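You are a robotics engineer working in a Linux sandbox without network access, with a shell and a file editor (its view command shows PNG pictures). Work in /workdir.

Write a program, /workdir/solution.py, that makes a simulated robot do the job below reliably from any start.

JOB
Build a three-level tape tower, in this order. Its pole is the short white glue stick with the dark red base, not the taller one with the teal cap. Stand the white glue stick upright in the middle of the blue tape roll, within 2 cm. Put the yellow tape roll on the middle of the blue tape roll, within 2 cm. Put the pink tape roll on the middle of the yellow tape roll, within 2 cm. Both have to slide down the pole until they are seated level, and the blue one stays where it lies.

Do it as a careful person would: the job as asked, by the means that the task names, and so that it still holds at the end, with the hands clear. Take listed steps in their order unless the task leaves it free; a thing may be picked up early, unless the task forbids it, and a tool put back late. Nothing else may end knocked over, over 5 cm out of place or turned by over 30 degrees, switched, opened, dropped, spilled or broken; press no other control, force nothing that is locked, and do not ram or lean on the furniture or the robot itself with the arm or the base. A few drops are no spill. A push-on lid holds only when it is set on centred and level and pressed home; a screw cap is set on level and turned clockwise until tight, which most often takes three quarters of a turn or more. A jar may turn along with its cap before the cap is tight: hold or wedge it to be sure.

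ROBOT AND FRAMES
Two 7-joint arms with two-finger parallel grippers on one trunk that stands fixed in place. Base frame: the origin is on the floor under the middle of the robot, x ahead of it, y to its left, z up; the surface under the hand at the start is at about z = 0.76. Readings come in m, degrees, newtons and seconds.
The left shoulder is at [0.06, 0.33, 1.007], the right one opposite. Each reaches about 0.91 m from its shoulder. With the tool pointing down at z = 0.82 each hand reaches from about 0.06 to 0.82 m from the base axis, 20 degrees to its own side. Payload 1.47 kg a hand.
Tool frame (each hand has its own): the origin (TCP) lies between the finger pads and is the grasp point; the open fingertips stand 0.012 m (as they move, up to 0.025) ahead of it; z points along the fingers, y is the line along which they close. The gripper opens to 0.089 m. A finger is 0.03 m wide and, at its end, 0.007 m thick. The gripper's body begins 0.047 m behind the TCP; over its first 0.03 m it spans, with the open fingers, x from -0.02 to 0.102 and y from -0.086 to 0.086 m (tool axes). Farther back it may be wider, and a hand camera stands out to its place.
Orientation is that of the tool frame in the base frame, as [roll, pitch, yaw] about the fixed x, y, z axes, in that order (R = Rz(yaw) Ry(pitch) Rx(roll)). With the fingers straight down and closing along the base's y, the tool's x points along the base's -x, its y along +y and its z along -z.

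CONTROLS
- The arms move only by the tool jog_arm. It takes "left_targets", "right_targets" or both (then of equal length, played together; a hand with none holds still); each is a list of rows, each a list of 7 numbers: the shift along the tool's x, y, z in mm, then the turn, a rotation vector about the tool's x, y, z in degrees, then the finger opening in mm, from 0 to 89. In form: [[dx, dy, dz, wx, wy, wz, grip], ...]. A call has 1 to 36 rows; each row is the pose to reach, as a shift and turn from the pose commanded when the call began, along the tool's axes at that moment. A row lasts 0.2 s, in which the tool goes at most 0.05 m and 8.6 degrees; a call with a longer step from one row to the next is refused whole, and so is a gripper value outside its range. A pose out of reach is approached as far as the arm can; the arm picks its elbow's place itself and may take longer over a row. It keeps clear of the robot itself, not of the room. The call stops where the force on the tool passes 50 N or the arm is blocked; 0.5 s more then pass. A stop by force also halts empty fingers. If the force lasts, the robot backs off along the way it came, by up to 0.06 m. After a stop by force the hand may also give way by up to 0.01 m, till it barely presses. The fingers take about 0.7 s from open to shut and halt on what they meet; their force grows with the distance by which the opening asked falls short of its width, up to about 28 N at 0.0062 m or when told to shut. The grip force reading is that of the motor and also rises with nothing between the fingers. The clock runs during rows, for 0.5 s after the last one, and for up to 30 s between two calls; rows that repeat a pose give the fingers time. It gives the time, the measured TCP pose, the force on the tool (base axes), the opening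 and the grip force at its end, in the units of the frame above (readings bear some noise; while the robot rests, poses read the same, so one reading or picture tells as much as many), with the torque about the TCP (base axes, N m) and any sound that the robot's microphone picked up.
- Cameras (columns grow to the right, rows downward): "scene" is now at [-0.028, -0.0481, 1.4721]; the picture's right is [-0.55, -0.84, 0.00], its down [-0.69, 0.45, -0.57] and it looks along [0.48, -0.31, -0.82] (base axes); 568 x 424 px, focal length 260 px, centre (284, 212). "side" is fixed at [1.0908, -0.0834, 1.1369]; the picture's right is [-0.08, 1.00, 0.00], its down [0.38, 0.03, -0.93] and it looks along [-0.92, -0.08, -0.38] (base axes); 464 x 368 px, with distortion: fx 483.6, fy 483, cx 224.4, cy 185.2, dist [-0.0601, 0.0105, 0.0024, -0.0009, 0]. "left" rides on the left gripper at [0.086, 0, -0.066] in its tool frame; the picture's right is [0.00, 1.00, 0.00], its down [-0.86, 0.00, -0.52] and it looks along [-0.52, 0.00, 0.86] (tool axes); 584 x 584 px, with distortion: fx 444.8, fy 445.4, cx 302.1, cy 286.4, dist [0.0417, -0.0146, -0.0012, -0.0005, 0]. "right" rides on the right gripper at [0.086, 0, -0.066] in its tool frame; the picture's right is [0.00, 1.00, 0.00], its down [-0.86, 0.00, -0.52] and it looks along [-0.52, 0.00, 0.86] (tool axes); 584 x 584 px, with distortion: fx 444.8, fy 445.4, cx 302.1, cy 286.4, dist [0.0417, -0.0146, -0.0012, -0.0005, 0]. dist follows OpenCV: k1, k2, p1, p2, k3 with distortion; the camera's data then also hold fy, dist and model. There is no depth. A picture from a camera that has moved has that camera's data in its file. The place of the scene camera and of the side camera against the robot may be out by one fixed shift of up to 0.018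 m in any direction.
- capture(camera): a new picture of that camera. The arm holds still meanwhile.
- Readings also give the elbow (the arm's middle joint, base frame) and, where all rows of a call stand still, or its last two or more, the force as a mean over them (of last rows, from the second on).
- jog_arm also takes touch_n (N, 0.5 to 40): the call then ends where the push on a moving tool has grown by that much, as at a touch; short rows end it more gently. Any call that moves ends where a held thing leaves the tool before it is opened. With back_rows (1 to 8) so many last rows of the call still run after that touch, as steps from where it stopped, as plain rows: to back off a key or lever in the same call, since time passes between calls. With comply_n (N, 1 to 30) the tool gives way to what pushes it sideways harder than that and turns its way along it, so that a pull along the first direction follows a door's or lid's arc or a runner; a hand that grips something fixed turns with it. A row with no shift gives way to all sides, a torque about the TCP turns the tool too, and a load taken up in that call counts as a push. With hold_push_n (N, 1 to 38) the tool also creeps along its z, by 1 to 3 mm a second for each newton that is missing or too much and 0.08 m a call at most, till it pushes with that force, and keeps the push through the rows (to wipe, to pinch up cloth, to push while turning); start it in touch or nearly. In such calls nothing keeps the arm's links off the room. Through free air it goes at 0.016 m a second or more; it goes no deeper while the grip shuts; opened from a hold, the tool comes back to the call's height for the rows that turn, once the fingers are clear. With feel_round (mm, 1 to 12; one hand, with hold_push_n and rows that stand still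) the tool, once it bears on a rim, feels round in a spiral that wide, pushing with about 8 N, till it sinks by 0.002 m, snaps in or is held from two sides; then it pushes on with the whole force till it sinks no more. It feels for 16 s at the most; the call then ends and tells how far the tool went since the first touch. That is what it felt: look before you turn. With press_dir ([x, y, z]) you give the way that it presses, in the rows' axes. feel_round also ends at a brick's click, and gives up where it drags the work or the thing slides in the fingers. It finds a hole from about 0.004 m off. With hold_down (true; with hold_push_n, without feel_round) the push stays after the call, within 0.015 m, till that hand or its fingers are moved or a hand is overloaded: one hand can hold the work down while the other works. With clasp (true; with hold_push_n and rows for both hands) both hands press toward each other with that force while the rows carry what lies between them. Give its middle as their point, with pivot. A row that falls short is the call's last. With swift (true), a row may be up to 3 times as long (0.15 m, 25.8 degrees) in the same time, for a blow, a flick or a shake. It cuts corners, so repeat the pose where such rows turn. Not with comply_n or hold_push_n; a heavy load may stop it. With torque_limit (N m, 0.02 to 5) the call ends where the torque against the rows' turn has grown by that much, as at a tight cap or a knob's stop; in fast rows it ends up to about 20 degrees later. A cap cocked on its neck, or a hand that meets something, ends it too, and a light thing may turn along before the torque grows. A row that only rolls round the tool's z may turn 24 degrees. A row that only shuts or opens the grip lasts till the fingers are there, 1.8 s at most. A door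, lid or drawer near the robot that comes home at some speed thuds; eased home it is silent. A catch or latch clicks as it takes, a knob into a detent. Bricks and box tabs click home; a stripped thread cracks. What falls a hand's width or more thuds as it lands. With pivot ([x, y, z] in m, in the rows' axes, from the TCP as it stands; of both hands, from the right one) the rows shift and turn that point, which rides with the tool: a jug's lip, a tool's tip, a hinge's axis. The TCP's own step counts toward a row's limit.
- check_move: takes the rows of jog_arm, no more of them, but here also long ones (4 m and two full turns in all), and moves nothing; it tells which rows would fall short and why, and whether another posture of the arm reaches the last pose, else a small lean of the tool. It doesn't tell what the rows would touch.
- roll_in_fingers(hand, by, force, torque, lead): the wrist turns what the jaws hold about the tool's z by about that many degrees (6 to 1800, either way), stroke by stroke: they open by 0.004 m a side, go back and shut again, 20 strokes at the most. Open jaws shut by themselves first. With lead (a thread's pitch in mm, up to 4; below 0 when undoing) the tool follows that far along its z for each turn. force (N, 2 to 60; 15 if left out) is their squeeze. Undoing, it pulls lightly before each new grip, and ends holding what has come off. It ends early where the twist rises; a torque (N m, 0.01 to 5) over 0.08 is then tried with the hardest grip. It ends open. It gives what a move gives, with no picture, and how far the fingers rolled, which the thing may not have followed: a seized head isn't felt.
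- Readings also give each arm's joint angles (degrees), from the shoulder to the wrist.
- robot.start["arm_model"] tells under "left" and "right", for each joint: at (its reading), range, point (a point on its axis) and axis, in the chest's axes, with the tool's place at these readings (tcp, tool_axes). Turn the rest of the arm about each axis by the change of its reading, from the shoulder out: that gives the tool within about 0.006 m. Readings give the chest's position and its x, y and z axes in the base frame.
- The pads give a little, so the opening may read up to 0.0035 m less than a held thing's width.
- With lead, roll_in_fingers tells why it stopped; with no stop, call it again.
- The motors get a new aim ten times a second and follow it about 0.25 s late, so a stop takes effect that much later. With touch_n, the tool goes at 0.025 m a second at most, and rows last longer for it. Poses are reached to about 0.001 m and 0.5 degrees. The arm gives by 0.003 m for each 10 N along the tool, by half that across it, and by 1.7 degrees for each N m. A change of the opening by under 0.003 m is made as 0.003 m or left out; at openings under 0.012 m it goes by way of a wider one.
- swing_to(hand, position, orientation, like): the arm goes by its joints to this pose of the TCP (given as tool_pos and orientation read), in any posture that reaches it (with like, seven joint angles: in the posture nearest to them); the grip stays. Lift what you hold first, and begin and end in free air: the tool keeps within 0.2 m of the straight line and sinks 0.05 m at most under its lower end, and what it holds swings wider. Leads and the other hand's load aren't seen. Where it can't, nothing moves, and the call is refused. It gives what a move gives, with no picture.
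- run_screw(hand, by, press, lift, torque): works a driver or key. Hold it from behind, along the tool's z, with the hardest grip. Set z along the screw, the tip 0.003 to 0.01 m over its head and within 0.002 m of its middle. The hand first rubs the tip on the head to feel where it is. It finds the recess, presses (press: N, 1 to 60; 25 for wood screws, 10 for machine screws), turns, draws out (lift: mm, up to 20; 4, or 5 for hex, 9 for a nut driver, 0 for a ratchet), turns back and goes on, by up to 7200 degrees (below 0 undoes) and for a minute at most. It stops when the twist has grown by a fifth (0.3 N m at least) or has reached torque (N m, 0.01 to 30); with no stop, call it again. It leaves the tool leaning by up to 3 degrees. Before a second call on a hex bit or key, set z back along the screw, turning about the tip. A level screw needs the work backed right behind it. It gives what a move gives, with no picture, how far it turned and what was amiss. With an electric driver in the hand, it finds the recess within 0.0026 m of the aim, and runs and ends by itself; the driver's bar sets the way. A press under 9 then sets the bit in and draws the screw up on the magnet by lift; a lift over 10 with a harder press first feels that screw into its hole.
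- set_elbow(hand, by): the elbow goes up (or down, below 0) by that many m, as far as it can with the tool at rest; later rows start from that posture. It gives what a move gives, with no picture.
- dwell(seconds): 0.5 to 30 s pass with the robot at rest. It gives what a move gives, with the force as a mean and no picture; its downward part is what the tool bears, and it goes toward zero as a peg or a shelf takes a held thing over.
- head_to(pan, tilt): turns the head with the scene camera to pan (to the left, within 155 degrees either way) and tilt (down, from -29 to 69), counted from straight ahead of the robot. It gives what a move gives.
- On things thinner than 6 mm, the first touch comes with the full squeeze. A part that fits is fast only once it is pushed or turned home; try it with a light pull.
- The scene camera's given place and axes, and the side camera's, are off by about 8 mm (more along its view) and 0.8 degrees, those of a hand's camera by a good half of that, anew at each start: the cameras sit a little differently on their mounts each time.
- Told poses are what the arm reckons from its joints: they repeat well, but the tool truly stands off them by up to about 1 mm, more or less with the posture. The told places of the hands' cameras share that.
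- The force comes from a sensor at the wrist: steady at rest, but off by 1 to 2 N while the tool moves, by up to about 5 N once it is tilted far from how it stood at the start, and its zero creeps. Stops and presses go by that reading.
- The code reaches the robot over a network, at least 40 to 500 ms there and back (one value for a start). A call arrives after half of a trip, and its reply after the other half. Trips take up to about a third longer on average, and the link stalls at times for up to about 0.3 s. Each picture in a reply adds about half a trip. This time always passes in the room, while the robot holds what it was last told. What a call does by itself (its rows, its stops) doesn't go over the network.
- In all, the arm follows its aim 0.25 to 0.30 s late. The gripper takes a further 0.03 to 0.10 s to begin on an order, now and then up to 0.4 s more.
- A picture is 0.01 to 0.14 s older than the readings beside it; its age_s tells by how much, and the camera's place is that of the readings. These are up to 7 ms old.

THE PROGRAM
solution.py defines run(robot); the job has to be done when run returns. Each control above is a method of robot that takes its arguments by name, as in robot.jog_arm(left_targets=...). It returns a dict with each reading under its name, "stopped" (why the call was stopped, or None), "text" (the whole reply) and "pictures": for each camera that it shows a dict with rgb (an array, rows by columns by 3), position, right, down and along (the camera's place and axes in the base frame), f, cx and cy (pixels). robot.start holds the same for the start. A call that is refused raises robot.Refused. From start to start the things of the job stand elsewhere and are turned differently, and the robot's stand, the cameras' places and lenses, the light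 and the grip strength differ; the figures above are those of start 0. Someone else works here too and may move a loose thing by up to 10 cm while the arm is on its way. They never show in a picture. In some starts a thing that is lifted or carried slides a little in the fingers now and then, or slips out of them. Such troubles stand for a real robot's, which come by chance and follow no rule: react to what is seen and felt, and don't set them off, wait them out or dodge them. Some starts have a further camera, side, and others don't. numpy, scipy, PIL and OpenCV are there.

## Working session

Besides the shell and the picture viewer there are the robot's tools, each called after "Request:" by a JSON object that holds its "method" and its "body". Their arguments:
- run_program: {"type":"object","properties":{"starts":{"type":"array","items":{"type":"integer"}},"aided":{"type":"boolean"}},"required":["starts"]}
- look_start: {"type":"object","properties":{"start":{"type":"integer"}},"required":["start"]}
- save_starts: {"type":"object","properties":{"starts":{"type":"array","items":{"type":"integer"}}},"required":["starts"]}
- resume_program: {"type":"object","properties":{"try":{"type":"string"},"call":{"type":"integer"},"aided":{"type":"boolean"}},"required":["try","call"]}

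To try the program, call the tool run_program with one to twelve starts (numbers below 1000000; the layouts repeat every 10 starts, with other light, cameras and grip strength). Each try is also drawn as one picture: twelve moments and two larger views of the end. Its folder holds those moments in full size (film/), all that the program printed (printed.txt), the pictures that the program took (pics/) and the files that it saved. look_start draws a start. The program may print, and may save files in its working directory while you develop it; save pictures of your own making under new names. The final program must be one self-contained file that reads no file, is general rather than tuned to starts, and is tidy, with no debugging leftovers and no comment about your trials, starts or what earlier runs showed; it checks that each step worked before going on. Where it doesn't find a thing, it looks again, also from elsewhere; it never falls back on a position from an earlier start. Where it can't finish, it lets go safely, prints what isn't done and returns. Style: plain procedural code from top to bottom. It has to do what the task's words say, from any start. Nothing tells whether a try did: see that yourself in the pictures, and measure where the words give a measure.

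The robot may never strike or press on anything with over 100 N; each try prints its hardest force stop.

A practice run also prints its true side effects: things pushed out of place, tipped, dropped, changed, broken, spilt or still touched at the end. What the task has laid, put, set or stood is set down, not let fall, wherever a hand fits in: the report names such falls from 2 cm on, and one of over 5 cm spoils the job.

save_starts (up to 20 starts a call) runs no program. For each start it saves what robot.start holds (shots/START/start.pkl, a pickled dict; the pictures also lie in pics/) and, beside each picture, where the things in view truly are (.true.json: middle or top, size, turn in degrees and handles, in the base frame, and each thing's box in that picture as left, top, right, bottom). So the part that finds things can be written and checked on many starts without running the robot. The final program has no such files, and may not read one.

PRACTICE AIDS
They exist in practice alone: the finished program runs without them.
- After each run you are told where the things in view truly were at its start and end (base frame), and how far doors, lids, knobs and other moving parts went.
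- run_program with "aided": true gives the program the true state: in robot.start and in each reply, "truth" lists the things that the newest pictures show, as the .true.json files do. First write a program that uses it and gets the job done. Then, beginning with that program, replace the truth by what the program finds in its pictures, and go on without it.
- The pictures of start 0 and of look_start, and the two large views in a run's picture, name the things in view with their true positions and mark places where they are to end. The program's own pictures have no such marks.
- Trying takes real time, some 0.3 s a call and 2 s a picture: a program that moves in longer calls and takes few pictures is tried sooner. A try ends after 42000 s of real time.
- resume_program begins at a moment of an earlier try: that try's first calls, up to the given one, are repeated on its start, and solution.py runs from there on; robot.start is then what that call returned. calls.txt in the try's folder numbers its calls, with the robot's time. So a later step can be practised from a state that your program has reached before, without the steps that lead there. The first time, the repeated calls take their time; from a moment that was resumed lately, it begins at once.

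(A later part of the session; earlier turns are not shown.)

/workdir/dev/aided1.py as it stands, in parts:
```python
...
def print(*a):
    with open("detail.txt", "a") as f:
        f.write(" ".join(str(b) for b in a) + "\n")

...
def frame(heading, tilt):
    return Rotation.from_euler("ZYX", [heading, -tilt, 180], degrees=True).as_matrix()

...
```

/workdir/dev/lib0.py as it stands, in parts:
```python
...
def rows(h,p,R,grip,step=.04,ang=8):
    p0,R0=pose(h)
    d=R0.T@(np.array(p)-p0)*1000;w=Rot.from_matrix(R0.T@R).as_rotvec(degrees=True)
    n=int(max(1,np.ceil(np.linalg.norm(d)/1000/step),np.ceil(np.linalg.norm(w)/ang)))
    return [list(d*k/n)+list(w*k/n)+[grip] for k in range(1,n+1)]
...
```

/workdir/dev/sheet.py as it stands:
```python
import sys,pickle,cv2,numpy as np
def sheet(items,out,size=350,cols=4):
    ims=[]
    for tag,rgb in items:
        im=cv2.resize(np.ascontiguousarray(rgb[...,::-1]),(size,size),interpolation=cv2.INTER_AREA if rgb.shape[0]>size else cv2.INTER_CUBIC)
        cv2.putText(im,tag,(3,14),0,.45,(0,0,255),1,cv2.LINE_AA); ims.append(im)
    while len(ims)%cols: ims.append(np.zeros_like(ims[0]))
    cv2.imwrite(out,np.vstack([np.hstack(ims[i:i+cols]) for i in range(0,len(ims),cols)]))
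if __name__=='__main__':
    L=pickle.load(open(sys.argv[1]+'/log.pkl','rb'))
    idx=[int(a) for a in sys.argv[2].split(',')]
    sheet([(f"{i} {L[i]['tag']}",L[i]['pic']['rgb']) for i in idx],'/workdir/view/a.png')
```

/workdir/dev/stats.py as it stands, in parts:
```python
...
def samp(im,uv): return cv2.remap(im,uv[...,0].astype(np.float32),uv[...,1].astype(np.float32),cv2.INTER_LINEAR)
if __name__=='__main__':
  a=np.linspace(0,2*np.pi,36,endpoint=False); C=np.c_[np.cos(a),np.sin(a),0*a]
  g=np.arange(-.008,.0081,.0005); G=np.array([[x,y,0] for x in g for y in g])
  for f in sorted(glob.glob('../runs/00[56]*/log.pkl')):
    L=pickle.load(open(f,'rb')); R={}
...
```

View /workdir/view/a.png

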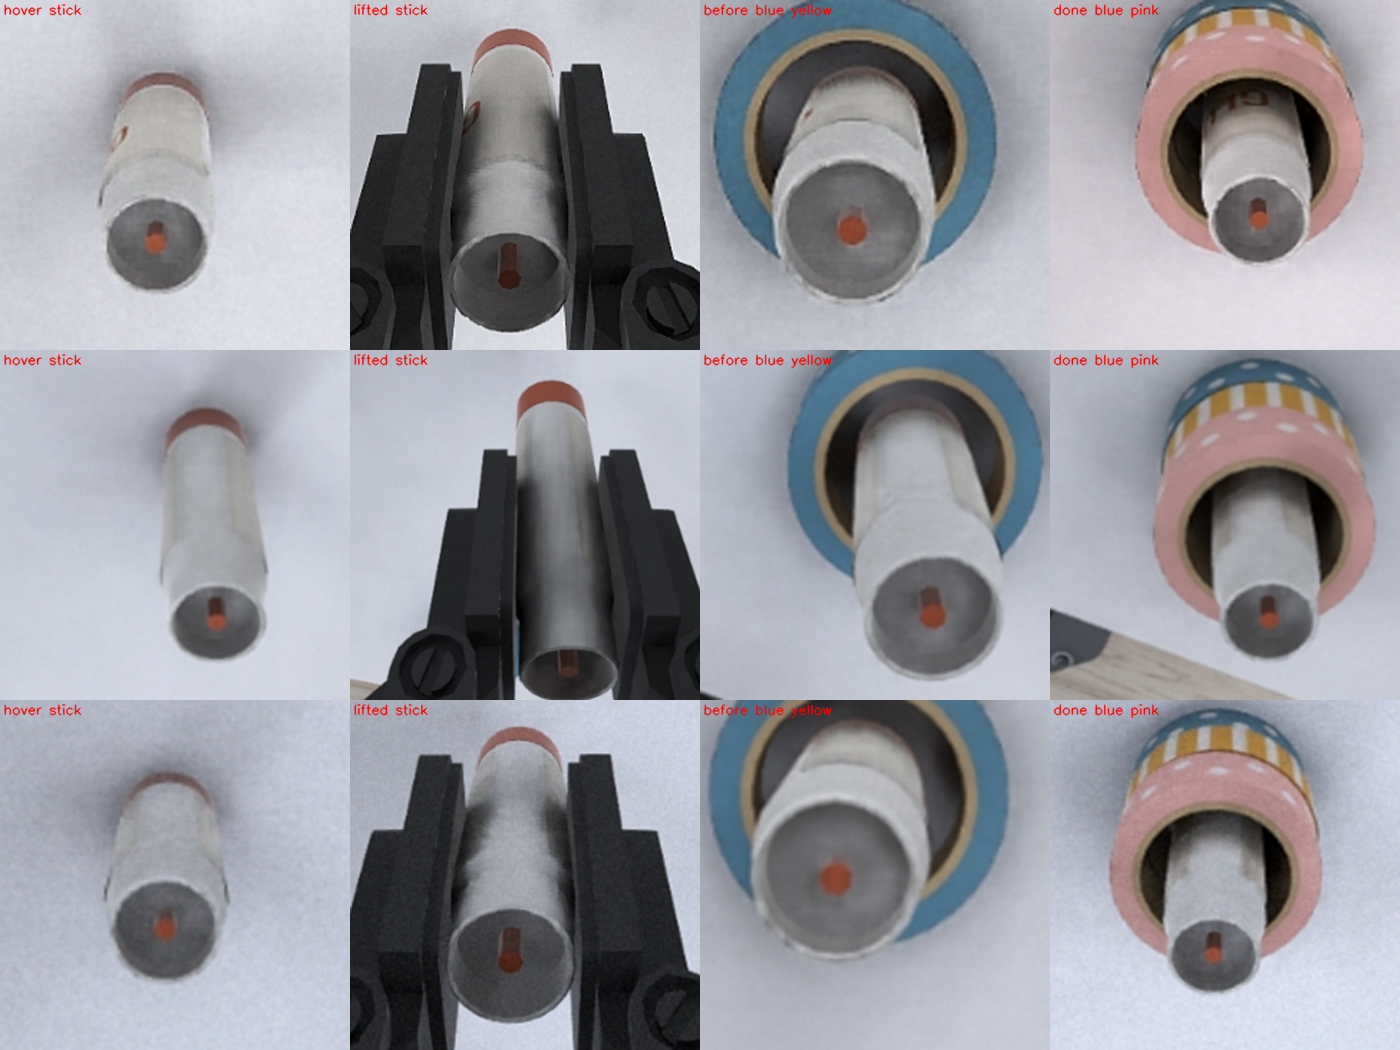

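```bash
cd /workdir/dev && cat > part_head.py <<'E'
"""Builds a tape tower: the glue stick into the blue roll, then the yellow and the pink roll over it.

Lengths are in metres and angles in degrees. A thing's pose is a pair: the middle of its
underside and its axis. A hand's attitude is a heading (the side its camera is on) and a tilt
(how far the fingers lean toward that side).
"""
import cv2
import numpy as np
from scipy.optimize import least_squares
from scipy.spatial.transform import Rotation

UP = np.array([0.0, 0.0, 1.0])
SIDE = {"left": 1.0, "right": -1.0}
NOMINAL_TABLE = 0.76

ROLL_RADIUS, CORE_RADIUS, HOLE_RADIUS, ROLL_HEIGHT = 0.0225, 0.0167, 0.015, 0.015
STICK_RADIUS, MOUTH_RADIUS = 0.0095, 0.0073
BAND_HEIGHT, BODY_HEIGHT, SCREW_HEIGHT, STICK_HEIGHT = 0.009, 0.060, 0.073, 0.074
ROLLS = ("blue", "yellow", "pink", "green")

# Colours as log(red / green) and log(blue / green) against the white of the table.
TINTS = {"blue": (-0.36, 0.10), "yellow": (0.28, -0.76), "pink": (0.26, -0.05),
         "green": (-0.28, -0.10), "red": (0.62, -0.18)}

state = {}


E
cat > part_see.py <<'E'
# ---------------------------------------------------------------- pictures

def unit(vectors):
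    return vectors / np.maximum(np.linalg.norm(vectors, axis=-1, keepdims=True), 1e-9)


def tint_map(chroma, name):
    """How much each pixel has the named colour, from 0 to 1."""
    size = np.hypot(*TINTS[name])
    a, b = TINTS[name] / size
    strength = (chroma[0] * a + chroma[1] * b) / size
    stray = chroma[0] * b - chroma[1] * a
    hue = np.exp(-0.5 * (stray / (0.04 + 0.16 * size)) ** 2)
    if name == "red":
        return (hue * np.clip((strength - 0.15) / 0.7, 0, 1)).astype(np.float32)
    excess = np.clip(strength - 1.5, 0, None) / 0.3
    return (hue * np.clip(strength, 0, 1) * np.exp(-0.5 * excess ** 2)).astype(np.float32)


def make_view(picture, hand):
    """Turns a hand camera's picture into colour maps, with the camera's corrected pose."""
    rgb = picture["rgb"].astype(np.float32)
    some = rgb[::4, ::4].reshape(-1, 3)
    white = np.median(some[some.sum(1) >= np.percentile(some.sum(1), 70)], axis=0)
    log = np.log(cv2.GaussianBlur(rgb, (0, 0), 0.7) / white + 0.03)
    chroma = [cv2.GaussianBlur(log[..., k] - log[..., 1], (0, 0), 0.7) for k in (0, 2)]
    view = {name: tint_map(chroma, name) for name in TINTS}
    view["light"] = log.mean(2)
    view["colour"] = np.hypot(*chroma)
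    view["lens"] = np.array([[picture["f"], 0, picture["cx"]],
                             [0, picture.get("fy", picture["f"]), picture["cy"]], [0, 0, 1]])
    view["dist"] = np.array(picture.get("dist", np.zeros(5)), float)
    view["told"] = (np.array(picture["position"]),
                    np.array([picture["right"], picture["down"], picture["along"]]))
    view["eye"], view["axes"] = corrected(view["told"], state["mount"].get(hand, np.zeros(6)))
    return view


def corrected(told, mount):
    """A camera's place and axes, given its mount's shift and turn in the camera's own frame."""
    eye, axes = told
    return eye + mount[:3] @ axes, Rotation.from_rotvec(mount[3:]).as_matrix() @ axes


def pixels(view, points):
    local = ((points - view["eye"]) @ view["axes"].T).astype(np.float32)
    depth = np.maximum(local[..., 2], 1e-3)
    x, y = np.clip(local[..., 0] / depth, -1.2, 1.2), np.clip(local[..., 1] / depth, -1.2, 1.2)
    k1, k2, p1, p2, k3 = view["dist"].tolist()
    (fx, _, cx), (_, fy, cy), _ = view["lens"].tolist()
    r2 = x * x + y * y
    gain = 1 + r2 * (k1 + r2 * (k2 + r2 * k3))
    return (cx + fx * (x * gain + 2 * p1 * x * y + p2 * (r2 + 2 * x * x)),
            cy + fy * (y * gain + p1 * (r2 + 2 * y * y) + 2 * p2 * x * y))


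def sample(view, channel, points):
    """The values of a map where a table of points appears; NaN outside the picture."""
    return cv2.remap(view[channel], *pixels(view, points), cv2.INTER_LINEAR, borderValue=np.nan)


def cast(view, pixel, height):
    """The point at this height that is seen at a pixel."""
    x, y = cv2.undistortPoints(np.array([[pixel]], float), view["lens"], view["dist"])[0, 0]
    ray = np.array([x, y, 1.0]) @ view["axes"]
    return view["eye"] + ray * (height - view["eye"][2]) / min(ray[2], -1e-3)


def patches(view, name, least, most):
    """The middle pixels of the patches of a colour whose area on the table is within bounds."""
    _, _, stats, middles = cv2.connectedComponentsWithStats((view[name] > 0.45).astype(np.uint8))
    found = []
    for k in 1 + np.argsort(-stats[1:, 4])[:60]:
        spot = cast(view, middles[k], state["table"])
        area = stats[k, 4] * ((spot - view["eye"]) @ view["axes"][2] / view["lens"][0, 0]) ** 2
        if least < area < most and spot[0] > 0.2 and np.hypot(*spot[:2]) < 1.1:
            found.append(middles[k])
    return found


# ---------------------------------------------------------------- fitting shapes

def circle(view, feet, axes, height, radius, angles):
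    """Points and tangents of a circle about each pose's axis; angle 0 faces the camera."""
    across = unit(np.cross(axes, view["eye"] - feet) + 1e-8)[:, None]
    toward = np.cross(across, axes[:, None])
    cos, sin = np.cos(np.radians(angles))[:, None], np.sin(np.radians(angles))[:, None]
    middles = feet[:, None] + axes[:, None] * np.reshape(height, (-1, 1))
    return middles + radius * (toward * cos + across * sin), across * cos - toward * sin


def step_across(view, channel, points, tangents):
    """How much higher a map is just inside an outline than just outside it."""
    rays = points - view["eye"]
    width = np.maximum(0.0005, 1.3 * np.linalg.norm(rays, axis=-1, keepdims=True) / view["lens"][0, 0])
    out = unit(np.cross(rays, tangents)) * width
    return np.nan_to_num(sample(view, channel, points - out) - sample(view, channel, points + out))


def mean_on(view, channel, points):
    return np.nan_to_num(sample(view, channel, points)).mean(1)


def roll_score(view, name, feet, axes):
    """How well a roll of this colour at each pose explains the picture; near 1 at the best."""
    around, near = np.arange(0, 360, 12), np.arange(-66, 67, 12)
    top = (view, feet, axes, ROLL_HEIGHT)
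    face = (mean_on(view, name, circle(*top, (CORE_RADIUS + ROLL_RADIUS) / 2, around)[0])
            - mean_on(view, name, circle(*top, HOLE_RADIUS - 0.002, around)[0]))
    core = -step_across(view, name, *circle(*top, CORE_RADIUS, around)).mean(1)
    back = step_across(view, name, *circle(*top, ROLL_RADIUS, np.arange(90, 271, 12))).mean(1)
    front = step_across(view, name, *circle(view, feet, axes, 0.0, ROLL_RADIUS, near)).mean(1)
    hole = np.clip(-step_across(view, "light", *circle(*top, HOLE_RADIUS, near + 180)), -0.6, 0.6).mean(1)
    return 0.3 * face + 0.35 * core + 0.25 * back + 0.1 * front + 0.3 * hole


def mouth_score(view, feet, axes):
    """Evidence of the stick's open top: a dark mouth in a bright rim, with a red screw."""
    around = np.arange(0, 360, 15)
    rim = np.clip(-step_across(view, "light", *circle(view, feet, axes, STICK_HEIGHT, MOUTH_RADIUS, around)),
                  -0.4, 0.4).mean(1) / 0.4
    top = (view, feet, axes, SCREW_HEIGHT)
    screw = (mean_on(view, "red", circle(*top, 0.0008, around[::4])[0])
             - 2 * mean_on(view, "red", circle(*top, 0.004, np.arange(60, 301, 30))[0]))
    facing = np.sum(unit(view["eye"] - feet - STICK_HEIGHT * axes) * axes, axis=1)
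    return np.clip((facing - 0.15) / 0.25, 0, 1) * (0.65 * rim + 0.35 * screw)


def band_score(view, feet, axes):
    """Evidence of the stick's red base under a colourless, light body."""
    near = np.arange(-66, 67, 12)
    wall = (view, feet, axes)
    lower = step_across(view, "red", *circle(*wall, 0.0, STICK_RADIUS, near)).mean(1)
    upper = -step_across(view, "red", *circle(*wall, BAND_HEIGHT, STICK_RADIUS, near)).mean(1)
    middle = mean_on(view, "red", circle(*wall, BAND_HEIGHT / 2, STICK_RADIUS, near)[0])
    beside = mean_on(view, "red", circle(*wall, BAND_HEIGHT / 2, STICK_RADIUS + 0.002, [-100, -90, 90, 100])[0])
    body = circle(*wall, np.linspace(0.013, 0.022, 4), STICK_RADIUS, [-30, 30, -10, 10])[0]
    stained = np.clip(mean_on(view, "colour", body) - 0.15, 0, 0.5)
    return 0.35 * lower + 0.35 * upper + 0.3 * middle - 0.4 * beside - stained


def flank_score(view, feet, axes):
    """Evidence of the stick's long sides against what is behind them."""
    heights = np.tile(np.linspace(0.012, BODY_HEIGHT - 0.003, 10), 2)
    sides = np.repeat([90, -90], 10)
    points, _ = circle(view, feet, axes, heights, STICK_RADIUS, sides)
    steps = step_across(view, "light", points, axes[:, None] * np.sign(sides)[:, None])
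    steps = np.clip(steps, -0.2, 0.2).reshape(len(feet), 4, 5)
    return np.abs(steps.mean(2)).mean(1) / 0.2


def thing_score(view, name, feet, axes):
    if name != "stick":
        return roll_score(view, name, feet, axes)
    return (0.5 * mouth_score(view, feet, axes) + 0.5 * band_score(view, feet, axes)
            + 0.15 * flank_score(view, feet, axes))


def grid(*ranges):
    return np.stack(np.meshgrid(*ranges, indexing="ij"), -1).reshape(-1, len(ranges))


def best_fit(score, poses_of, guesses, rounds=8):
    """Breeds the best rows of parameters among the guesses; gives the winner's pose and score."""
    random = np.random.default_rng(0)
    marks = np.concatenate([score(*poses_of(part)) for part in np.array_split(guesses, len(guesses) // 3000 + 1)])
    for _ in range(rounds):
        keep = np.argsort(-marks)[:20]
        guesses, marks = guesses[keep], marks[keep]
        parent, a, b, c, d = random.integers(len(keep), size=(5, 100))
        young = (guesses[parent // 3] + random.normal(0, 0.4, (100, 1)) * (guesses[a] - guesses[b])
                 + random.normal(0, 0.2, (100, 1)) * (guesses[c] - guesses[d]))
        guesses, marks = np.vstack([guesses, young]), np.concatenate([marks, score(*poses_of(young))])
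    feet, axes = poses_of(guesses[[marks.argmax()]])
    return (feet[0], axes[0]), float(marks.max())


def fit_upright(score, seeds, span, pitch):
    """The best upright pose near any of the seeds, at that seed's height."""
    steps = np.arange(-span, span + 1e-6, pitch)
    guesses = (np.array(seeds)[:, None] + grid(steps, steps, [0.0])).reshape(-1, 3)
    return best_fit(score, lambda rows: (rows, np.tile(UP, (len(rows), 1))), guesses)


def find_roll(view, name, level=0, near=None):
    """The pose of a roll that lies flat on so many other rolls, or None."""
    top = state["table"] + (level + 1) * ROLL_HEIGHT
    seeds = [cast(view, pixel, top) - ROLL_HEIGHT * UP for pixel in patches(view, name, 1.5e-4, 4e-3)[:6]]
    if near is not None:
        seeds = [s for s in seeds if np.hypot(*(s - near)[:2]) < 0.04] + [np.array([*near[:2], top - ROLL_HEIGHT])]
    if not seeds:
        return None
    pose, mark = fit_upright(lambda *poses: roll_score(view, name, *poses), seeds, 0.012, 0.002)
    state["mark"] = mark
    return pose if mark > 0.4 else None


def find_standing_stick(view):
    seeds = []
    for pixel in patches(view, "red", 2e-6, 4e-4):
        seeds.append(cast(view, pixel, state["table"] + SCREW_HEIGHT) - SCREW_HEIGHT * UP)
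        band = cast(view, pixel, state["table"] + BAND_HEIGHT / 2) - BAND_HEIGHT / 2 * UP
        seeds.append(band + 0.007 * unit((band - view["eye"]) * [1, 1, 0]))
    if not seeds:
        return None
    pose, mark = fit_upright(lambda *poses: thing_score(view, "stick", *poses), seeds, 0.003, 0.001)
    state["mark"] = (mark, mouth_score(view, pose[0][None], pose[1][None])[0], band_score(view, pose[0][None], pose[1][None])[0])
    return pose


E
cat > t_see.py <<'E'
import pickle,glob,sys,time
exec(open('/workdir/dev/part_head.py').read()+open('/workdir/dev/part_see.py').read())
state.update(mount={},table=0.76)
def tr(e,n):
    t=[t for t in e['truth'] if t['name'].startswith({'stick':'empty'}.get(n,n+' washi'))]
    return t[0] if t else None
def solve_mount(sights,prior=0.003):
    names=sorted({n for _,n,_ in sights})
    def res(x):
        out=[x[:3]/.005,x[3:6]/.01,[x[6]/prior]]
        for told,n,local in sights:
            k=7+2*names.index(n); eye,axes=corrected(told,x[:6])
            miss=axes@(np.array([x[k],x[k+1],.76+x[6]+ROLL_HEIGHT])-eye)-local
            ray=unit(local); al=miss@ray
            out+= [(miss-al*ray)/.0003,[al/(.015*np.linalg.norm(local))]]
        return np.concatenate(out)
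    x0=np.concatenate([np.zeros(7)]+[[ (t[0]+l@t[1])[:2] for t,m,l in sights if m==n][0] for n in names])
    r=least_squares(res,x0,x_scale=.001,loss='soft_l1')
    return r.x,names,res(r.x)[7:].reshape(-1,4)
def calib(L,hand,tags=('calib','survey'),verbose=False):
    state['mount']={}; sights=[]
    for e in L:
        if e['hand']!=hand or e['tag'].split()[0] not in tags: continue
        v=make_view(e['pic'],hand)
        for n in ROLLS:
            p=find_roll(v,n)
            if p is None: continue
            top=p[0]+ROLL_HEIGHT*UP; ray=unit(top-v['eye'])
            g=grid(*[np.linspace(-.001,.001,3)]*2,np.linspace(-.012,.012,9))
            pose,m=best_fit(lambda *q:roll_score(v,n,*q),lambda r:(p[0]+r*[1,1,0]+r[:,2:]*ray,np.tile(UP,(len(r),1))),g,rounds=12)
            if m>.55: sights.append((v['told'],n,v['axes']@(pose[0]+ROLL_HEIGHT*UP-v['eye'])))
    if len(sights)<4: return None
    return solve_mount(sights)
if __name__=='__main__':
  M={}
  for f in sorted(glob.glob('../runs/00[56]*/log.pkl')):
    L=pickle.load(open(f,'rb'))
    for hand in SIDE:
        if not any(e['hand']==hand and 'calib' in e['tag'] for e in L): continue
        t=time.time(); x,names,r=calib(L,hand)
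        T={n:[tr(e,n) for e in L if tr(e,n)][0]['centre'][:2] for n in names}
        err=[np.round((x[7+2*k:9+2*k]-T[n])*1000,1).tolist() for k,n in enumerate(names)]
        print(f[12:18],hand[0],'t',np.round(x[:3]*1000,1),'r',np.round(np.degrees(x[3:6]),2),'tab',round(x[6]*1000,1),'n',len(r),'max',np.round(np.linalg.norm(r[:,:3],axis=1).max()*.3,2),'dep%',np.round(r[:,3].mean()*1.5,1),err,round(time.time()-t,1))
        M[f,hand]=x[:6]
  pickle.dump(M,open('mounts.pkl','wb'))
E
python3 t_see.py
```

```text
start9 l t [ 1.3 -0.2 -2.2] r [-0.14 -0.48  0.  ] tab 0.2 n 9 max 0.32 dep% -1.0 [[-1.3, -0.4], [-0.1, -0.3], [-0.2, 0.1]] 0.9
start9 r t [-4.6  3.5 -3.5] r [ 0.09 -0.01 -0.39] tab -0.8 n 6 max 0.16 dep% -0.0 [[-0.8, -1.1], [-0.2, -0.3]] 0.7
start0 r t [-0.6 -2.1 -6.6] r [ 0.45 -0.48 -0.27] tab -0.4 n 10 max 0.24 dep% -0.7 [[1.0, -1.1], [2.0, -1.2], [1.2, -0.2], [1.2, -0.8]] 0.9
start1 l t [2.6 3.1 7.5] r [-0.05 -0.28 -0.26] tab 0.1 n 8 max 0.19 dep% -1.4 [[1.2, -0.8], [0.8, 0.1]] 0.9
start1 r t [ 2.8 -0.9 -2.6] r [ 0.2   0.22 -0.26] tab -0.3 n 9 max 0.37 dep% 0.9 [[0.0, 0.2], [0.7, 0.1]] 0.8
start2 l t [-4.1 -0.4  2. ] r [-0.18 -0.39 -0.23] tab 2.8 n 9 max 0.38 dep% 0.3 [[0.5, -0.2], [-0.6, -1.1], [-0.3, 0.1]] 0.8
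start3 l t [-1.8  3.5 -2. ] r [0.46 0.47 0.6 ] tab -0.1 n 9 max 0.13 dep% 0.0 [[-0.9, -0.5], [-0.4, -1.3], [-0.0, -0.3], [-0.6, -0.8]] 0.9
start4 r t [-5.3 -2.8  3.8] r [0.28 0.5  0.3 ] tab -1.6 n 10 max 0.15 dep% 0.6 [[-0.8, -0.0], [-1.4, 0.9], [-1.0, 1.0]] 1.0
start5 l t [-2.2  0.   2.3] r [ 0.07 -0.18 -0.07] tab 0.7 n 10 max 0.08 dep% -0.4 [[-1.4, 0.0], [-0.9, -1.3], [-0.8, -0.4], [-1.2, -1.3]] 0.9
start5 r t [ 3.2 -4.4 15.7] r [-0.17  0.13 -0.08] tab -0.9 n 6 max 0.18 dep% 0.1 [[0.0, 0.0], [0.0, -0.3]] 0.8
start6 l t [-1.4 -0.2 -3.2] r [ 0.15 -0.12  0.39] tab 1.0 n 8 max 0.4 dep% 1.1 [[-0.2, 0.1], [-1.0, -0.3], [-1.5, -1.0]] 0.8Traceback (most recent call last):
  File "/workdir/dev/t_see.py", line 40, in <module>
    t=time.time(); x,names,r=calib(L,hand)
                   ^^^^^^^^^
TypeError: cannot unpack non-iterable NoneType object
```

```bash
cd /workdir/dev && cat > t2.py <<'E'
from t_see import *
from sheet import sheet
L=pickle.load(open('../runs/006_start6/log.pkl','rb')); it=[]
for e in L:
    if e['hand']=='right' and e['tag'].split()[0] in('calib','survey'):
        v=make_view(e['pic'],'right'); state['mark']=None
        print(e['tag'],[(n,find_roll(v,n) is not None,state['mark']) for n in ('pink',)], len(patches(v,'pink',1.5e-4,4e-3)))
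        it+=[(e['tag'],e['pic']['rgb'])]
        if len(it)==3: keep=('pink map',np.repeat((v['pink']*255).astype(np.uint8)[...,None],3,2))
sheet(it+[keep],'../view/a.png',size=300,cols=3)
E
python3 t2.py
```

```text
survey [('pink', True, 0.7323715090751648)] 3
calib blue [('pink', False, None)] 0
calib blue [('pink', False, None)] 0
calib blue [('pink', False, None)] 0
calib blue [('pink', True, 0.7510070204734802)] 1
```

View /workdir/view/a.png

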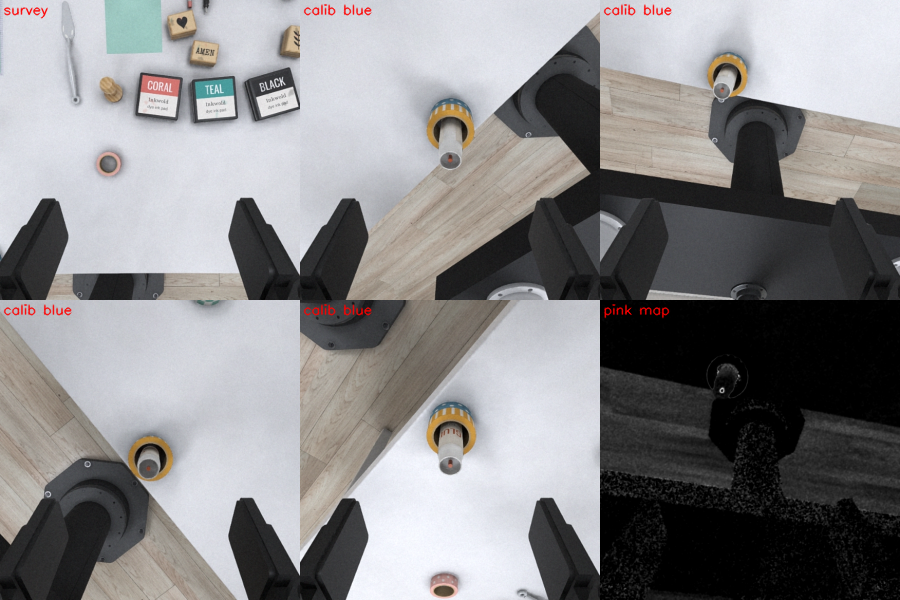

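```bash
cd /workdir/dev && sed -i "s/t=time.time(); x,names,r=calib(L,hand)/t=time.time(); got=calib(L,hand)\n        if got is None: continue\n        x,names,r=got/" t_see.py && python3 t_see.py | tail -3 | cut -c1-200; cat > t3.py <<'E'
from t_see import *
import collections
M=pickle.load(open('mounts.pkl','rb'))
prof=collections.defaultdict(list); R=collections.defaultdict(list)
rs=np.arange(0,.027,.0001); hs=np.arange(-.004,.016,.0001)
for f in sorted(glob.glob('../runs/00[56]*/log.pkl')):
    L=pickle.load(open(f,'rb')); placed=False
    for e in L:
        if (f,e['hand']) not in M: continue
        state['mount']={e['hand']:M[f,e['hand']]}
        k=e['tag'].split()
        if k[0]=='lifted': placed=True
        v=make_view(e['pic'],e['hand'])
        if k[0] in('near','around') and k[1]!='stick':
            p=find_roll(v,k[1]); a=(v,p[0][None],UP[None])
            for nm,ch,h,an in [('core',k[1],ROLL_HEIGHT,np.arange(0,360,6)),('back',k[1],ROLL_HEIGHT,np.arange(90,271,6)),('front',k[1],0,np.arange(-60,61,6)),('hole','light',ROLL_HEIGHT,np.arange(110,251,6))]:
                prof[nm,k[1]].append([mean_on(v,ch,circle(*a,h,r,an)[0])[0] for r in rs[100:]])
        if not placed and tr(e,'stick'):
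            t=np.array(tr(e,'stick')['centre'])-[0,0,.037]
            u,w=pixels(v,np.array([t,t+UP*.074])); vis=(u.min()>15 and u.max()<570 and w.min()>15 and (w.max()<360 or(abs(u-300).max()<140 and w.max()<560)))
            state['mark']=(0,0,0); p=find_standing_stick(v)
            err=np.linalg.norm(p[0]-t)*1000 if p else 999
            R[k[0],'vis' if vis else 'out','hit' if err<5 else 'miss'].append((*state['mark'],err))
            if k[0] in('near','around') and err<5:
                a=(v,p[0][None],UP[None])
                prof['mouth',k[0]].append([mean_on(v,'light',circle(*a,STICK_HEIGHT,r,np.arange(0,360,6))[0])[0] for r in rs[:120]])
                prof['band',k[0]].append([mean_on(v,'red',circle(*a,h,STICK_RADIUS,np.arange(-40,41,6))[0])[0] for h in hs])
                prof['screw',k[0]].append([mean_on(v,'red',circle(*a,h,.0015,[-90,90,180,135,225])[0])[0] for h in hs+.064])
for k,P in prof.items():
    g=np.gradient(np.mean(P,0))
    x={'mouth':rs[:120],'band':hs,'screw':hs+.064}.get(k[0],rs[100:])
    print(k,'rise',round(x[g.argmax()]*1000,1),'fall',round(x[g.argmin()]*1000,1),'peak',round(x[np.mean(P,0).argmax()]*1000,1))
for k in sorted(R):
    a=np.array(R[k]); print(k,len(a),'min',a.min(0).round(2),'med',np.median(a,0).round(2),'max',a.max(0).round(2))
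E
python3 t3.py
```

```text
start7 l t [-0.6  1.9  6. ] r [ 0.19  0.28 -0.04] tab -0.3 n 10 max 0.42 dep% 0.4 [[-0.1, 0.4], [0.0, 0.2], [-0.3, 0.4]] 0.9
start8 l t [ 0.6 -0.5  2. ] r [0.11 0.19 0.1 ] tab -1.2 n 10 max 0.29 dep% -1.0 [[1.5, -0.1], [1.1, -0.0], [0.9, -0.6], [0.4, -0.1]] 0.9
start8 r t [ 0.3  2.8 -1.3] r [0.01 0.06 0.02] tab -2.2 n 7 max 0.09 dep% -0.3 [[1.1, -1.8], [0.5, -1.5], [1.4, -1.0]] 0.8
('mouth', 'near') rise 7.4 fall 1.5 peak 11.9
('band', 'near') rise 0.7 fall 9.3 peak 5.2
('screw', 'near') rise 65.3 fall 74.1 peak 72.0
('mouth', 'around') rise 8.1 fall 2.3 peak 11.9
('band', 'around') rise -0.0 fall 9.3 peak 5.9
('screw', 'around') rise 68.7 fall 73.4 peak 72.3
('core', 'yellow') rise 17.0 fall 21.1 peak 19.1
('back', 'yellow') rise 17.0 fall 20.9 peak 18.9
('front', 'yellow') rise 11.3 fall 21.2 peak 12.9
('hole', 'yellow') rise 15.2 fall 17.0 peak 26.9
('core', 'pink') rise 17.0 fall 21.3 peak 19.1
('back', 'pink') rise 17.0 fall 21.2 peak 19.2
('front', 'pink') rise 10.0 fall 21.2 peak 14.4
('hole', 'pink') rise 15.3 fall 19.8 peak 26.9
('around', 'vis', 'hit') 10 min [0.59 0.53 0.34 0.13] med [0.69 0.7  0.5  0.81] max [0.88 0.89 0.65 1.45]
('calib', 'out', 'hit') 5 min [0.26 0.   0.49 1.02] med [0.38 0.   0.7  2.36] max [0.48 0.   0.76 2.43]
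('calib', 'out', 'miss') 35 min [  0.     0.     0.   422.75] med [  0.   0.   0. 999.] max [1.30e-01 0.00e+00 2.40e-01 9.99e+02]
('hover', 'vis', 'hit') 10 min [0.56 0.87 0.11 0.06] med [0.64 0.91 0.28 0.74] max [0.75 0.95 0.43 1.42]
('near', 'vis', 'hit') 10 min [0.58 0.82 0.16 0.34] med [0.65 0.92 0.32 0.69] max [0.77 0.96 0.48 1.61]
('survey', 'out', 'hit') 1 min [0.67 0.56 0.58 1.48] med [0.67 0.56 0.58 1.48] max [0.67 0.56 0.58 1.48]
('survey', 'out', 'miss') 3 min [ 0.000e+00  0.000e+00 -1.000e-01  3.451e+02] med [1.4000e-01 2.0000e-01 0.0000e+00 4.1879e+02] max [2.60e-01 3.20e-01 0.00e+00 9.99e+02]
('survey', 'vis', 'hit') 8 min [0.42 0.73 0.   0.21] med [0.6  0.86 0.25 0.68] max [0.69 0.88 0.42 1.66]
('survey', 'vis', 'miss') 2 min [ 0.12  0.25 -0.12 67.99] med [ 1.500e-01  2.800e-01 -6.000e-02  1.568e+02] max [1.700e-01 3.100e-01 0.000e+00 2.456e+02]
```

```bash
cd /workdir/dev && sed -i 's/= 0.0225, 0.0167, 0.015, 0.015/= 0.0212, 0.017, 0.0152, 0.015/; s/= 0.0095, 0.0073/= 0.0095, 0.0076/; s/= 0.009, 0.060, 0.073, 0.074/= 0.0093, 0.060, 0.073, 0.074/' part_head.py && python3 t_see.py | cut -c1-170 | sed 's/ t \[.*tab/ tab/'; cat > t4.py <<'E'
from t_see import *
from sheet import sheet
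M=pickle.load(open('mounts.pkl','rb')); it=[]
def crop(e,v,c,h):
    u,w=pixels(v,c[None]); im=np.pad(e['pic']['rgb'],((200,200),(200,200),(0,0))); u=int(u[0])+200; w=int(w[0])+200
    return im[w-h:w+h,u-h:u+h]
for f in sorted(glob.glob('../runs/00[56]*/log.pkl')):
    L=pickle.load(open(f,'rb'))
    for e in L[:2]:
        state['mount']={e['hand']:M.get((f,e['hand']),np.zeros(6))}
        v=make_view(e['pic'],e['hand'])
        if not tr(e,'stick'): continue
        t=np.array(tr(e,'stick')['centre'])-[0,0,.037]; u,w=pixels(v,t[None])
        if not(0<u[0]<584 and 0<w[0]<584): continue
        state['mark']=(0,); p=find_standing_stick(v); err=np.linalg.norm(p[0]-t)*1000 if p else 999
        if err>12 or state['mark'][0]<.5: it.append((f"{f[17]} {state['mark'][0]:.2f} {err:.0f}",crop(e,v,t+UP*.04,35)))
L=pickle.load(open('../runs/006_start6/log.pkl','rb'))
e=[e for e in L if e['hand']=='right' and 'calib' in e['tag']][2]
it.append(('nodot',crop(e,make_view(e['pic'],'right'),np.array([.418,.124,.82]),60)))
sheet(it,'../view/a.png',size=250,cols=4)
E
python3 t4.py
```

```text
start9 l tab 0.8 n 9 max 0.12 dep% 0.4 [[-1.0, 0.5], [-0.7, 0.1], [-0.2, 0.1]] 0.8
start9 r tab -0.0 n 6 max 0.24 dep% 0.5 [[-0.8, -1.3], [-0.3, -0.3]] 0.7
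start0 r tab 0.2 n 10 max 0.32 dep% 0.3 [[0.7, -1.2], [2.1, -1.4], [1.2, -0.2], [0.8, -0.6]] 0.9
start1 l tab 0.3 n 8 max 0.26 dep% 0.4 [[0.8, -0.4], [0.9, 0.1]] 0.8
start1 r tab -0.1 n 9 max 0.31 dep% 0.9 [[0.1, 0.3], [0.7, 0.0]] 0.8
start2 l tab 2.6 n 9 max 0.36 dep% 0.5 [[0.5, -0.2], [-0.4, -1.0], [-0.2, -0.2]] 0.8
start3 l tab 0.3 n 9 max 0.3 dep% 0.9 [[-1.1, -0.5], [-0.6, -1.4], [-0.0, -0.1], [-1.0, -1.1]] 0.9
start4 r tab -0.9 n 10 max 0.21 dep% 0.8 [[-0.8, -0.1], [-1.1, -0.1], [-1.0, -0.1]] 1.1
start5 l tab 0.9 n 10 max 0.19 dep% 0.3 [[-1.3, 0.1], [-1.0, -1.4], [-0.8, -0.4], [-1.2, -1.1]] 1.0
start5 r tab 0.1 n 6 max 0.17 dep% 0.7 [[-0.2, 0.1], [-0.0, -0.2]] 0.7
start6 l tab 0.8 n 8 max 0.3 dep% 1.0 [[-0.2, 0.1], [-0.6, -0.2], [-0.9, -0.7]] 0.9
start7 l tab 0.3 n 10 max 0.16 dep% 1.0 [[-0.4, 0.6], [-0.4, 0.5], [-0.3, 0.5]] 1.0
start8 l tab 0.2 n 10 max 0.12 dep% 0.6 [[0.2, 0.5], [0.3, 0.4], [0.3, 0.2], [0.2, 0.1]] 1.0
start8 r tab -1.2 n 7 max 0.19 dep% 0.5 [[1.0, -2.1], [0.5, -1.5], [1.4, -2.0]] 0.8
```

View /workdir/view/a.png

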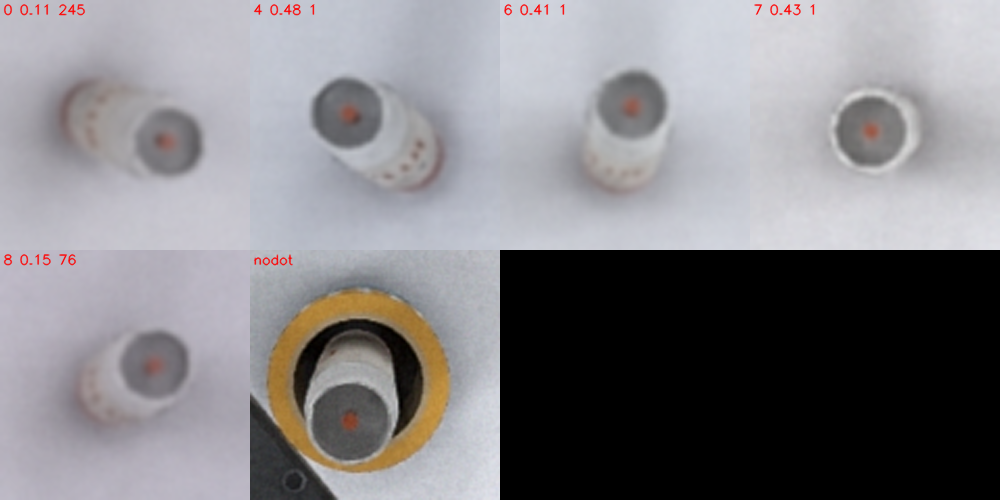

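```bash
cd /workdir/dev && sed -i 's/= 0.0095, 0.0076/= 0.0095, 0.0074/' part_head.py && python3 - <<'E'
s=open('part_see.py').read()
s=s.replace('def patches(view, name, least, most):','def patches(view, name, least, most, strength=0.45):').replace('(view[name] > 0.45)','(view[name] > strength)')
s=s.replace('width = np.maximum(0.0005, 1.3 *','width = np.maximum(0.0003, 1.3 *')
s=s.replace('''    rim = np.clip(-step_across(view, "light", *circle(view, feet, axes, STICK_HEIGHT, MOUTH_RADIUS, around)),
                  -0.4, 0.4).mean(1) / 0.4
''','''    rim = circle(view, feet, axes, STICK_HEIGHT, MOUTH_RADIUS, around)
    rim = np.tanh(-step_across(view, "light", *rim) / 0.25).mean(1)
''')
s=s.replace('''    beside = mean_on(view, "red", circle(*wall, BAND_HEIGHT / 2, STICK_RADIUS + 0.002, [-100, -90, 90, 100])[0])
''','''    ends = flank_steps(view, "red", feet, axes, np.linspace(0.002, BAND_HEIGHT - 0.002, 3)).mean(1)
''').replace('return 0.35 * lower + 0.35 * upper + 0.3 * middle - 0.4 * beside - stained','return 0.3 * lower + 0.3 * upper + 0.2 * middle + 0.3 * ends - stained')
a=s.index('def flank_score'); b=s.index('def grid(')
s=s[:a]+'''def thing_score(view, name, feet, axes):
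    if name != "stick":
        return roll_score(view, name, feet, axes)
    flanks = flank_steps(view, "light", feet, axes, np.linspace(0.012, BODY_HEIGHT - 0.003, 10))
    flanks = np.abs(np.tanh(flanks / 0.15).reshape(len(feet), 4, 5).mean(2)).mean(1)
    return 0.5 * mouth_score(view, feet, axes) + 0.5 * band_score(view, feet, axes) + 0.15 * flanks


'''+s[b:]
s=s.replace('''def mean_on(''','''def flank_steps(view, channel, feet, axes, heights):
    """The steps of a map across the stick's two long sides at these heights."""
    sides = np.repeat([1, -1], len(heights))
    points, _ = circle(view, feet, axes, np.tile(heights, 2), STICK_RADIUS, 87 * sides)
    return step_across(view, channel, points, axes[:, None] * sides[:, None])


def mean_on(''')
s=s.replace('''    for pixel in patches(view, "red", 2e-6, 4e-4):''','''    for pixel in patches(view, "red", 2e-6, 4e-4) + patches(view, "red", 2e-6, 1e-4, 0.15):''')
s+='''def find_pole_top(view, tower):
    """Where the stick's top is, if it stands or leans at the tower; otherwise None."""
    foot = np.array([*tower[:2], state["table"]])
    (foot, _), mark = fit_upright(lambda *poses: mouth_score(view, *poses), [foot], 0.036, 0.001)
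    state["mark"] = mark
    return foot + STICK_HEIGHT * UP if mark > 0.5 else None


def find_held(view, name, tool, expected):
    """The pose of a held thing in the tool's frame, or None; it may have slid or swivelled."""
    tcp, turn = tool
    foot, axis = expected
    half = height_of(name) / 2
    pitch = np.arctan2(axis[0], -axis[2])

    def poses_of(rows):
        axes = unit(np.column_stack([np.sin(pitch + rows[:, 3]), rows[:, 4], -np.cos(pitch + rows[:, 3])]))
        middles = foot + half * axis + rows[:, :1] * axis + rows[:, 1:2] * np.cross(axis, [0, 1, 0])
        middles[:, 1] = rows[:, 2]
        return tcp + (middles - half * axes) @ turn.T, axes @ turn.T

    random = np.random.default_rng(0)
    guesses = random.normal(0, [0.003, 0.003, 0.0008, 0.06, 0.01], (7000, 5))
    guesses[2000:] = random.uniform([-half - 0.008, -0.012, -0.002, -0.45, -0.04],
                                    [0.006, 0.012, 0.002, 0.45, 0.04], (5000, 5))
    (foot, axis), mark = best_fit(lambda *poses: thing_score(view, name, *poses), poses_of, guesses, rounds=25)
    state["mark"] = mark
    return ((foot - tcp) @ turn, axis @ turn) if mark > 0.35 else None


def height_of(name):
    return STICK_HEIGHT if name == "stick" else ROLL_HEIGHT


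'''
open('part_see.py','w').write(s)
E
cat > t5.py <<'E'
from t_see import *
import collections
M=pickle.load(open('mounts.pkl','rb'))
R=collections.defaultdict(list); t0=time.time()
for f in sorted(glob.glob('../runs/00[56]*/log.pkl')):
    L=pickle.load(open(f,'rb')); placed=False
    for e in L:
        if (f,e['hand']) not in M: continue
        state['mount']={e['hand']:M[f,e['hand']]}
        k=e['tag'].split()
        if k[0]=='lifted': placed=True
        if k[0]=='calib': continue
        v=make_view(e['pic'],e['hand']); p,Q=e['pose']; n=k[-1]
        if not placed and tr(e,'stick'):
            t=np.array(tr(e,'stick')['centre'])-[0,0,.037]
            u,w=pixels(v,np.array([t,t+UP*.074])); vis=(u.min()>15 and u.max()<570 and w.min()>15 and (w.max()<360 or(abs(u-300).max()<140 and w.max()<560)))
            state['mark']=(0,0,0); q=find_standing_stick(v)
            err=np.linalg.norm(q[0]-t)*1000 if q else 999
            R['stand',k[0],'vis' if vis else 'out','hit' if err<5 else 'miss'].append((*state['mark'],err))
        if k[0]=='around':
            t=np.array(tr(e,n)['centre']); t[2]=.76; exp=((t-p)@Q,UP@Q)
        if k[0] in('lifted','before','over'):
            T=tr(e,n); t1=time.time(); h=find_held(v,n,e['pose'],exp)
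            if h is None: R['held',n,'none'].append((state['mark'],)); continue
            c=h[0]+h[1]*height_of(n)/2; d=(c-(np.array(T['centre'])+[0,0,0 if n=='stick' else .0005]-p)@Q)*1000
            lean=np.degrees(np.arccos((Q@h[1])[2]))
            R['held',n].append((state['mark'],*d,lean-T['tilt'],time.time()-t1))
        if k[0] in('before','over','done') and '7' not in f[12:18]:
            b=np.array(tr(e,'blue')['centre']); lv={'stick':0,'yellow':0,'pink':1}[n] if k[0]!='done' else {'stick':0,'yellow':1,'pink':2}[n]
            top=ROLLS[lv]; state['mark']=0; q=find_roll(v,top,lv,near=b); m=state['mark']
            R['top',k[0],top+('*' if n=='stick' else '')].append((m,np.hypot(*(q[0]-tr(e,top)['centre'])[:2])*1000 if q else 99))
            if (n!='stick' and k[0]!='over') or k[0]=='done':
                q=find_pole_top(v,b); R['pole',k[0]].append((state['mark'],np.hypot(*(q-tr(e,'stick')['centre'])[:2])*1000 if q is not None else 99))
            elif k[0]=='before':
                q=find_pole_top(v,b); R['nopole',].append((state['mark'],))
np.set_printoptions(suppress=True,linewidth=200)
for k in sorted(R):
    a=np.array(R[k]); print(*k,len(a),'min',a.min(0).round(2),'med',np.median(a,0).round(2),'max',a.max(0).round(2))
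print(time.time()-t0)
E
python3 t5.py
```

```text
held pink 27 min [ 0.77 -0.95 -0.94 -1.08 -1.11  0.17] med [ 0.86  0.22 -0.04  1.11  0.38  0.18] max [0.9  1.61 0.89 2.25 1.16 0.21]
held stick 30 min [ 0.46 -2.88 -0.74 -4.08 -2.5   0.19] med [ 0.65 -0.81  0.11  1.07  0.52  0.19] max [0.79 3.36 1.37 2.99 1.95 0.23]
held yellow 30 min [ 0.52 -1.27 -0.58 -1.18 -0.81  0.17] med [ 0.59 -0.19 -0.15  0.89  0.33  0.18] max [0.64 1.14 0.85 2.3  1.26 0.2 ]
nopole 9 min [0.25] med [0.27] max [0.3]
pole before 17 min [0.75 0.1 ] med [0.79 0.73] max [0.85 1.12]
pole done 26 min [0.84 0.09] med [0.88 0.56] max [0.93 1.71]
stand around vis hit 10 min [0.51 0.51 0.21 0.08] med [0.62 0.7  0.37 0.66] max [0.78 0.84 0.5  1.45]
stand hover vis hit 10 min [0.55 0.87 0.09 0.24] med [0.6  0.89 0.22 0.72] max [0.7  0.92 0.34 1.35]
stand near vis hit 10 min [0.57 0.83 0.13 0.36] med [0.62 0.9  0.25 0.7 ] max [0.71 0.92 0.38 1.64]
stand survey out hit 1 min [0.62 0.57 0.46 0.79] med [0.62 0.57 0.46 0.79] max [0.62 0.57 0.46 0.79]
stand survey out miss 3 min [  0.15   0.2    0.   345.08] med [  0.23   0.32   0.   464.25] max [  0.25   0.36   0.   466.85]
stand survey vis hit 10 min [0.36 0.63 0.   0.35] med [0.51 0.83 0.07 0.78] max [0.64 0.87 0.33 1.73]
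top before blue 9 min [0.53 0.06] med [0.57 0.57] max [0.61 1.59]
top before blue* 9 min [0.82 0.08] med [0.88 0.5 ] max [0.95 1.84]
top before yellow 8 min [0.45 0.28] med [0.47 0.52] max [0.54 0.89]
top done blue* 9 min [0.54 0.07] med [0.58 0.42] max [0.61 1.71]
top done pink 8 min [0.6  0.19] med [0.64 0.65] max [0.67 1.03]
top done yellow 9 min [0.44 0.34] med [0.47 0.63] max [0.5  1.06]
top over blue 9 min [0.53 0.16] med [0.57 0.35] max [0.61 1.56]
top over blue* 9 min [0.43 0.16] med [0.56 0.51] max [0.64 1.5 ]
top over yellow 8 min [0.34 0.17] med [0.45 0.77] max [ 0.46 99.  ]
29.084519147872925
```

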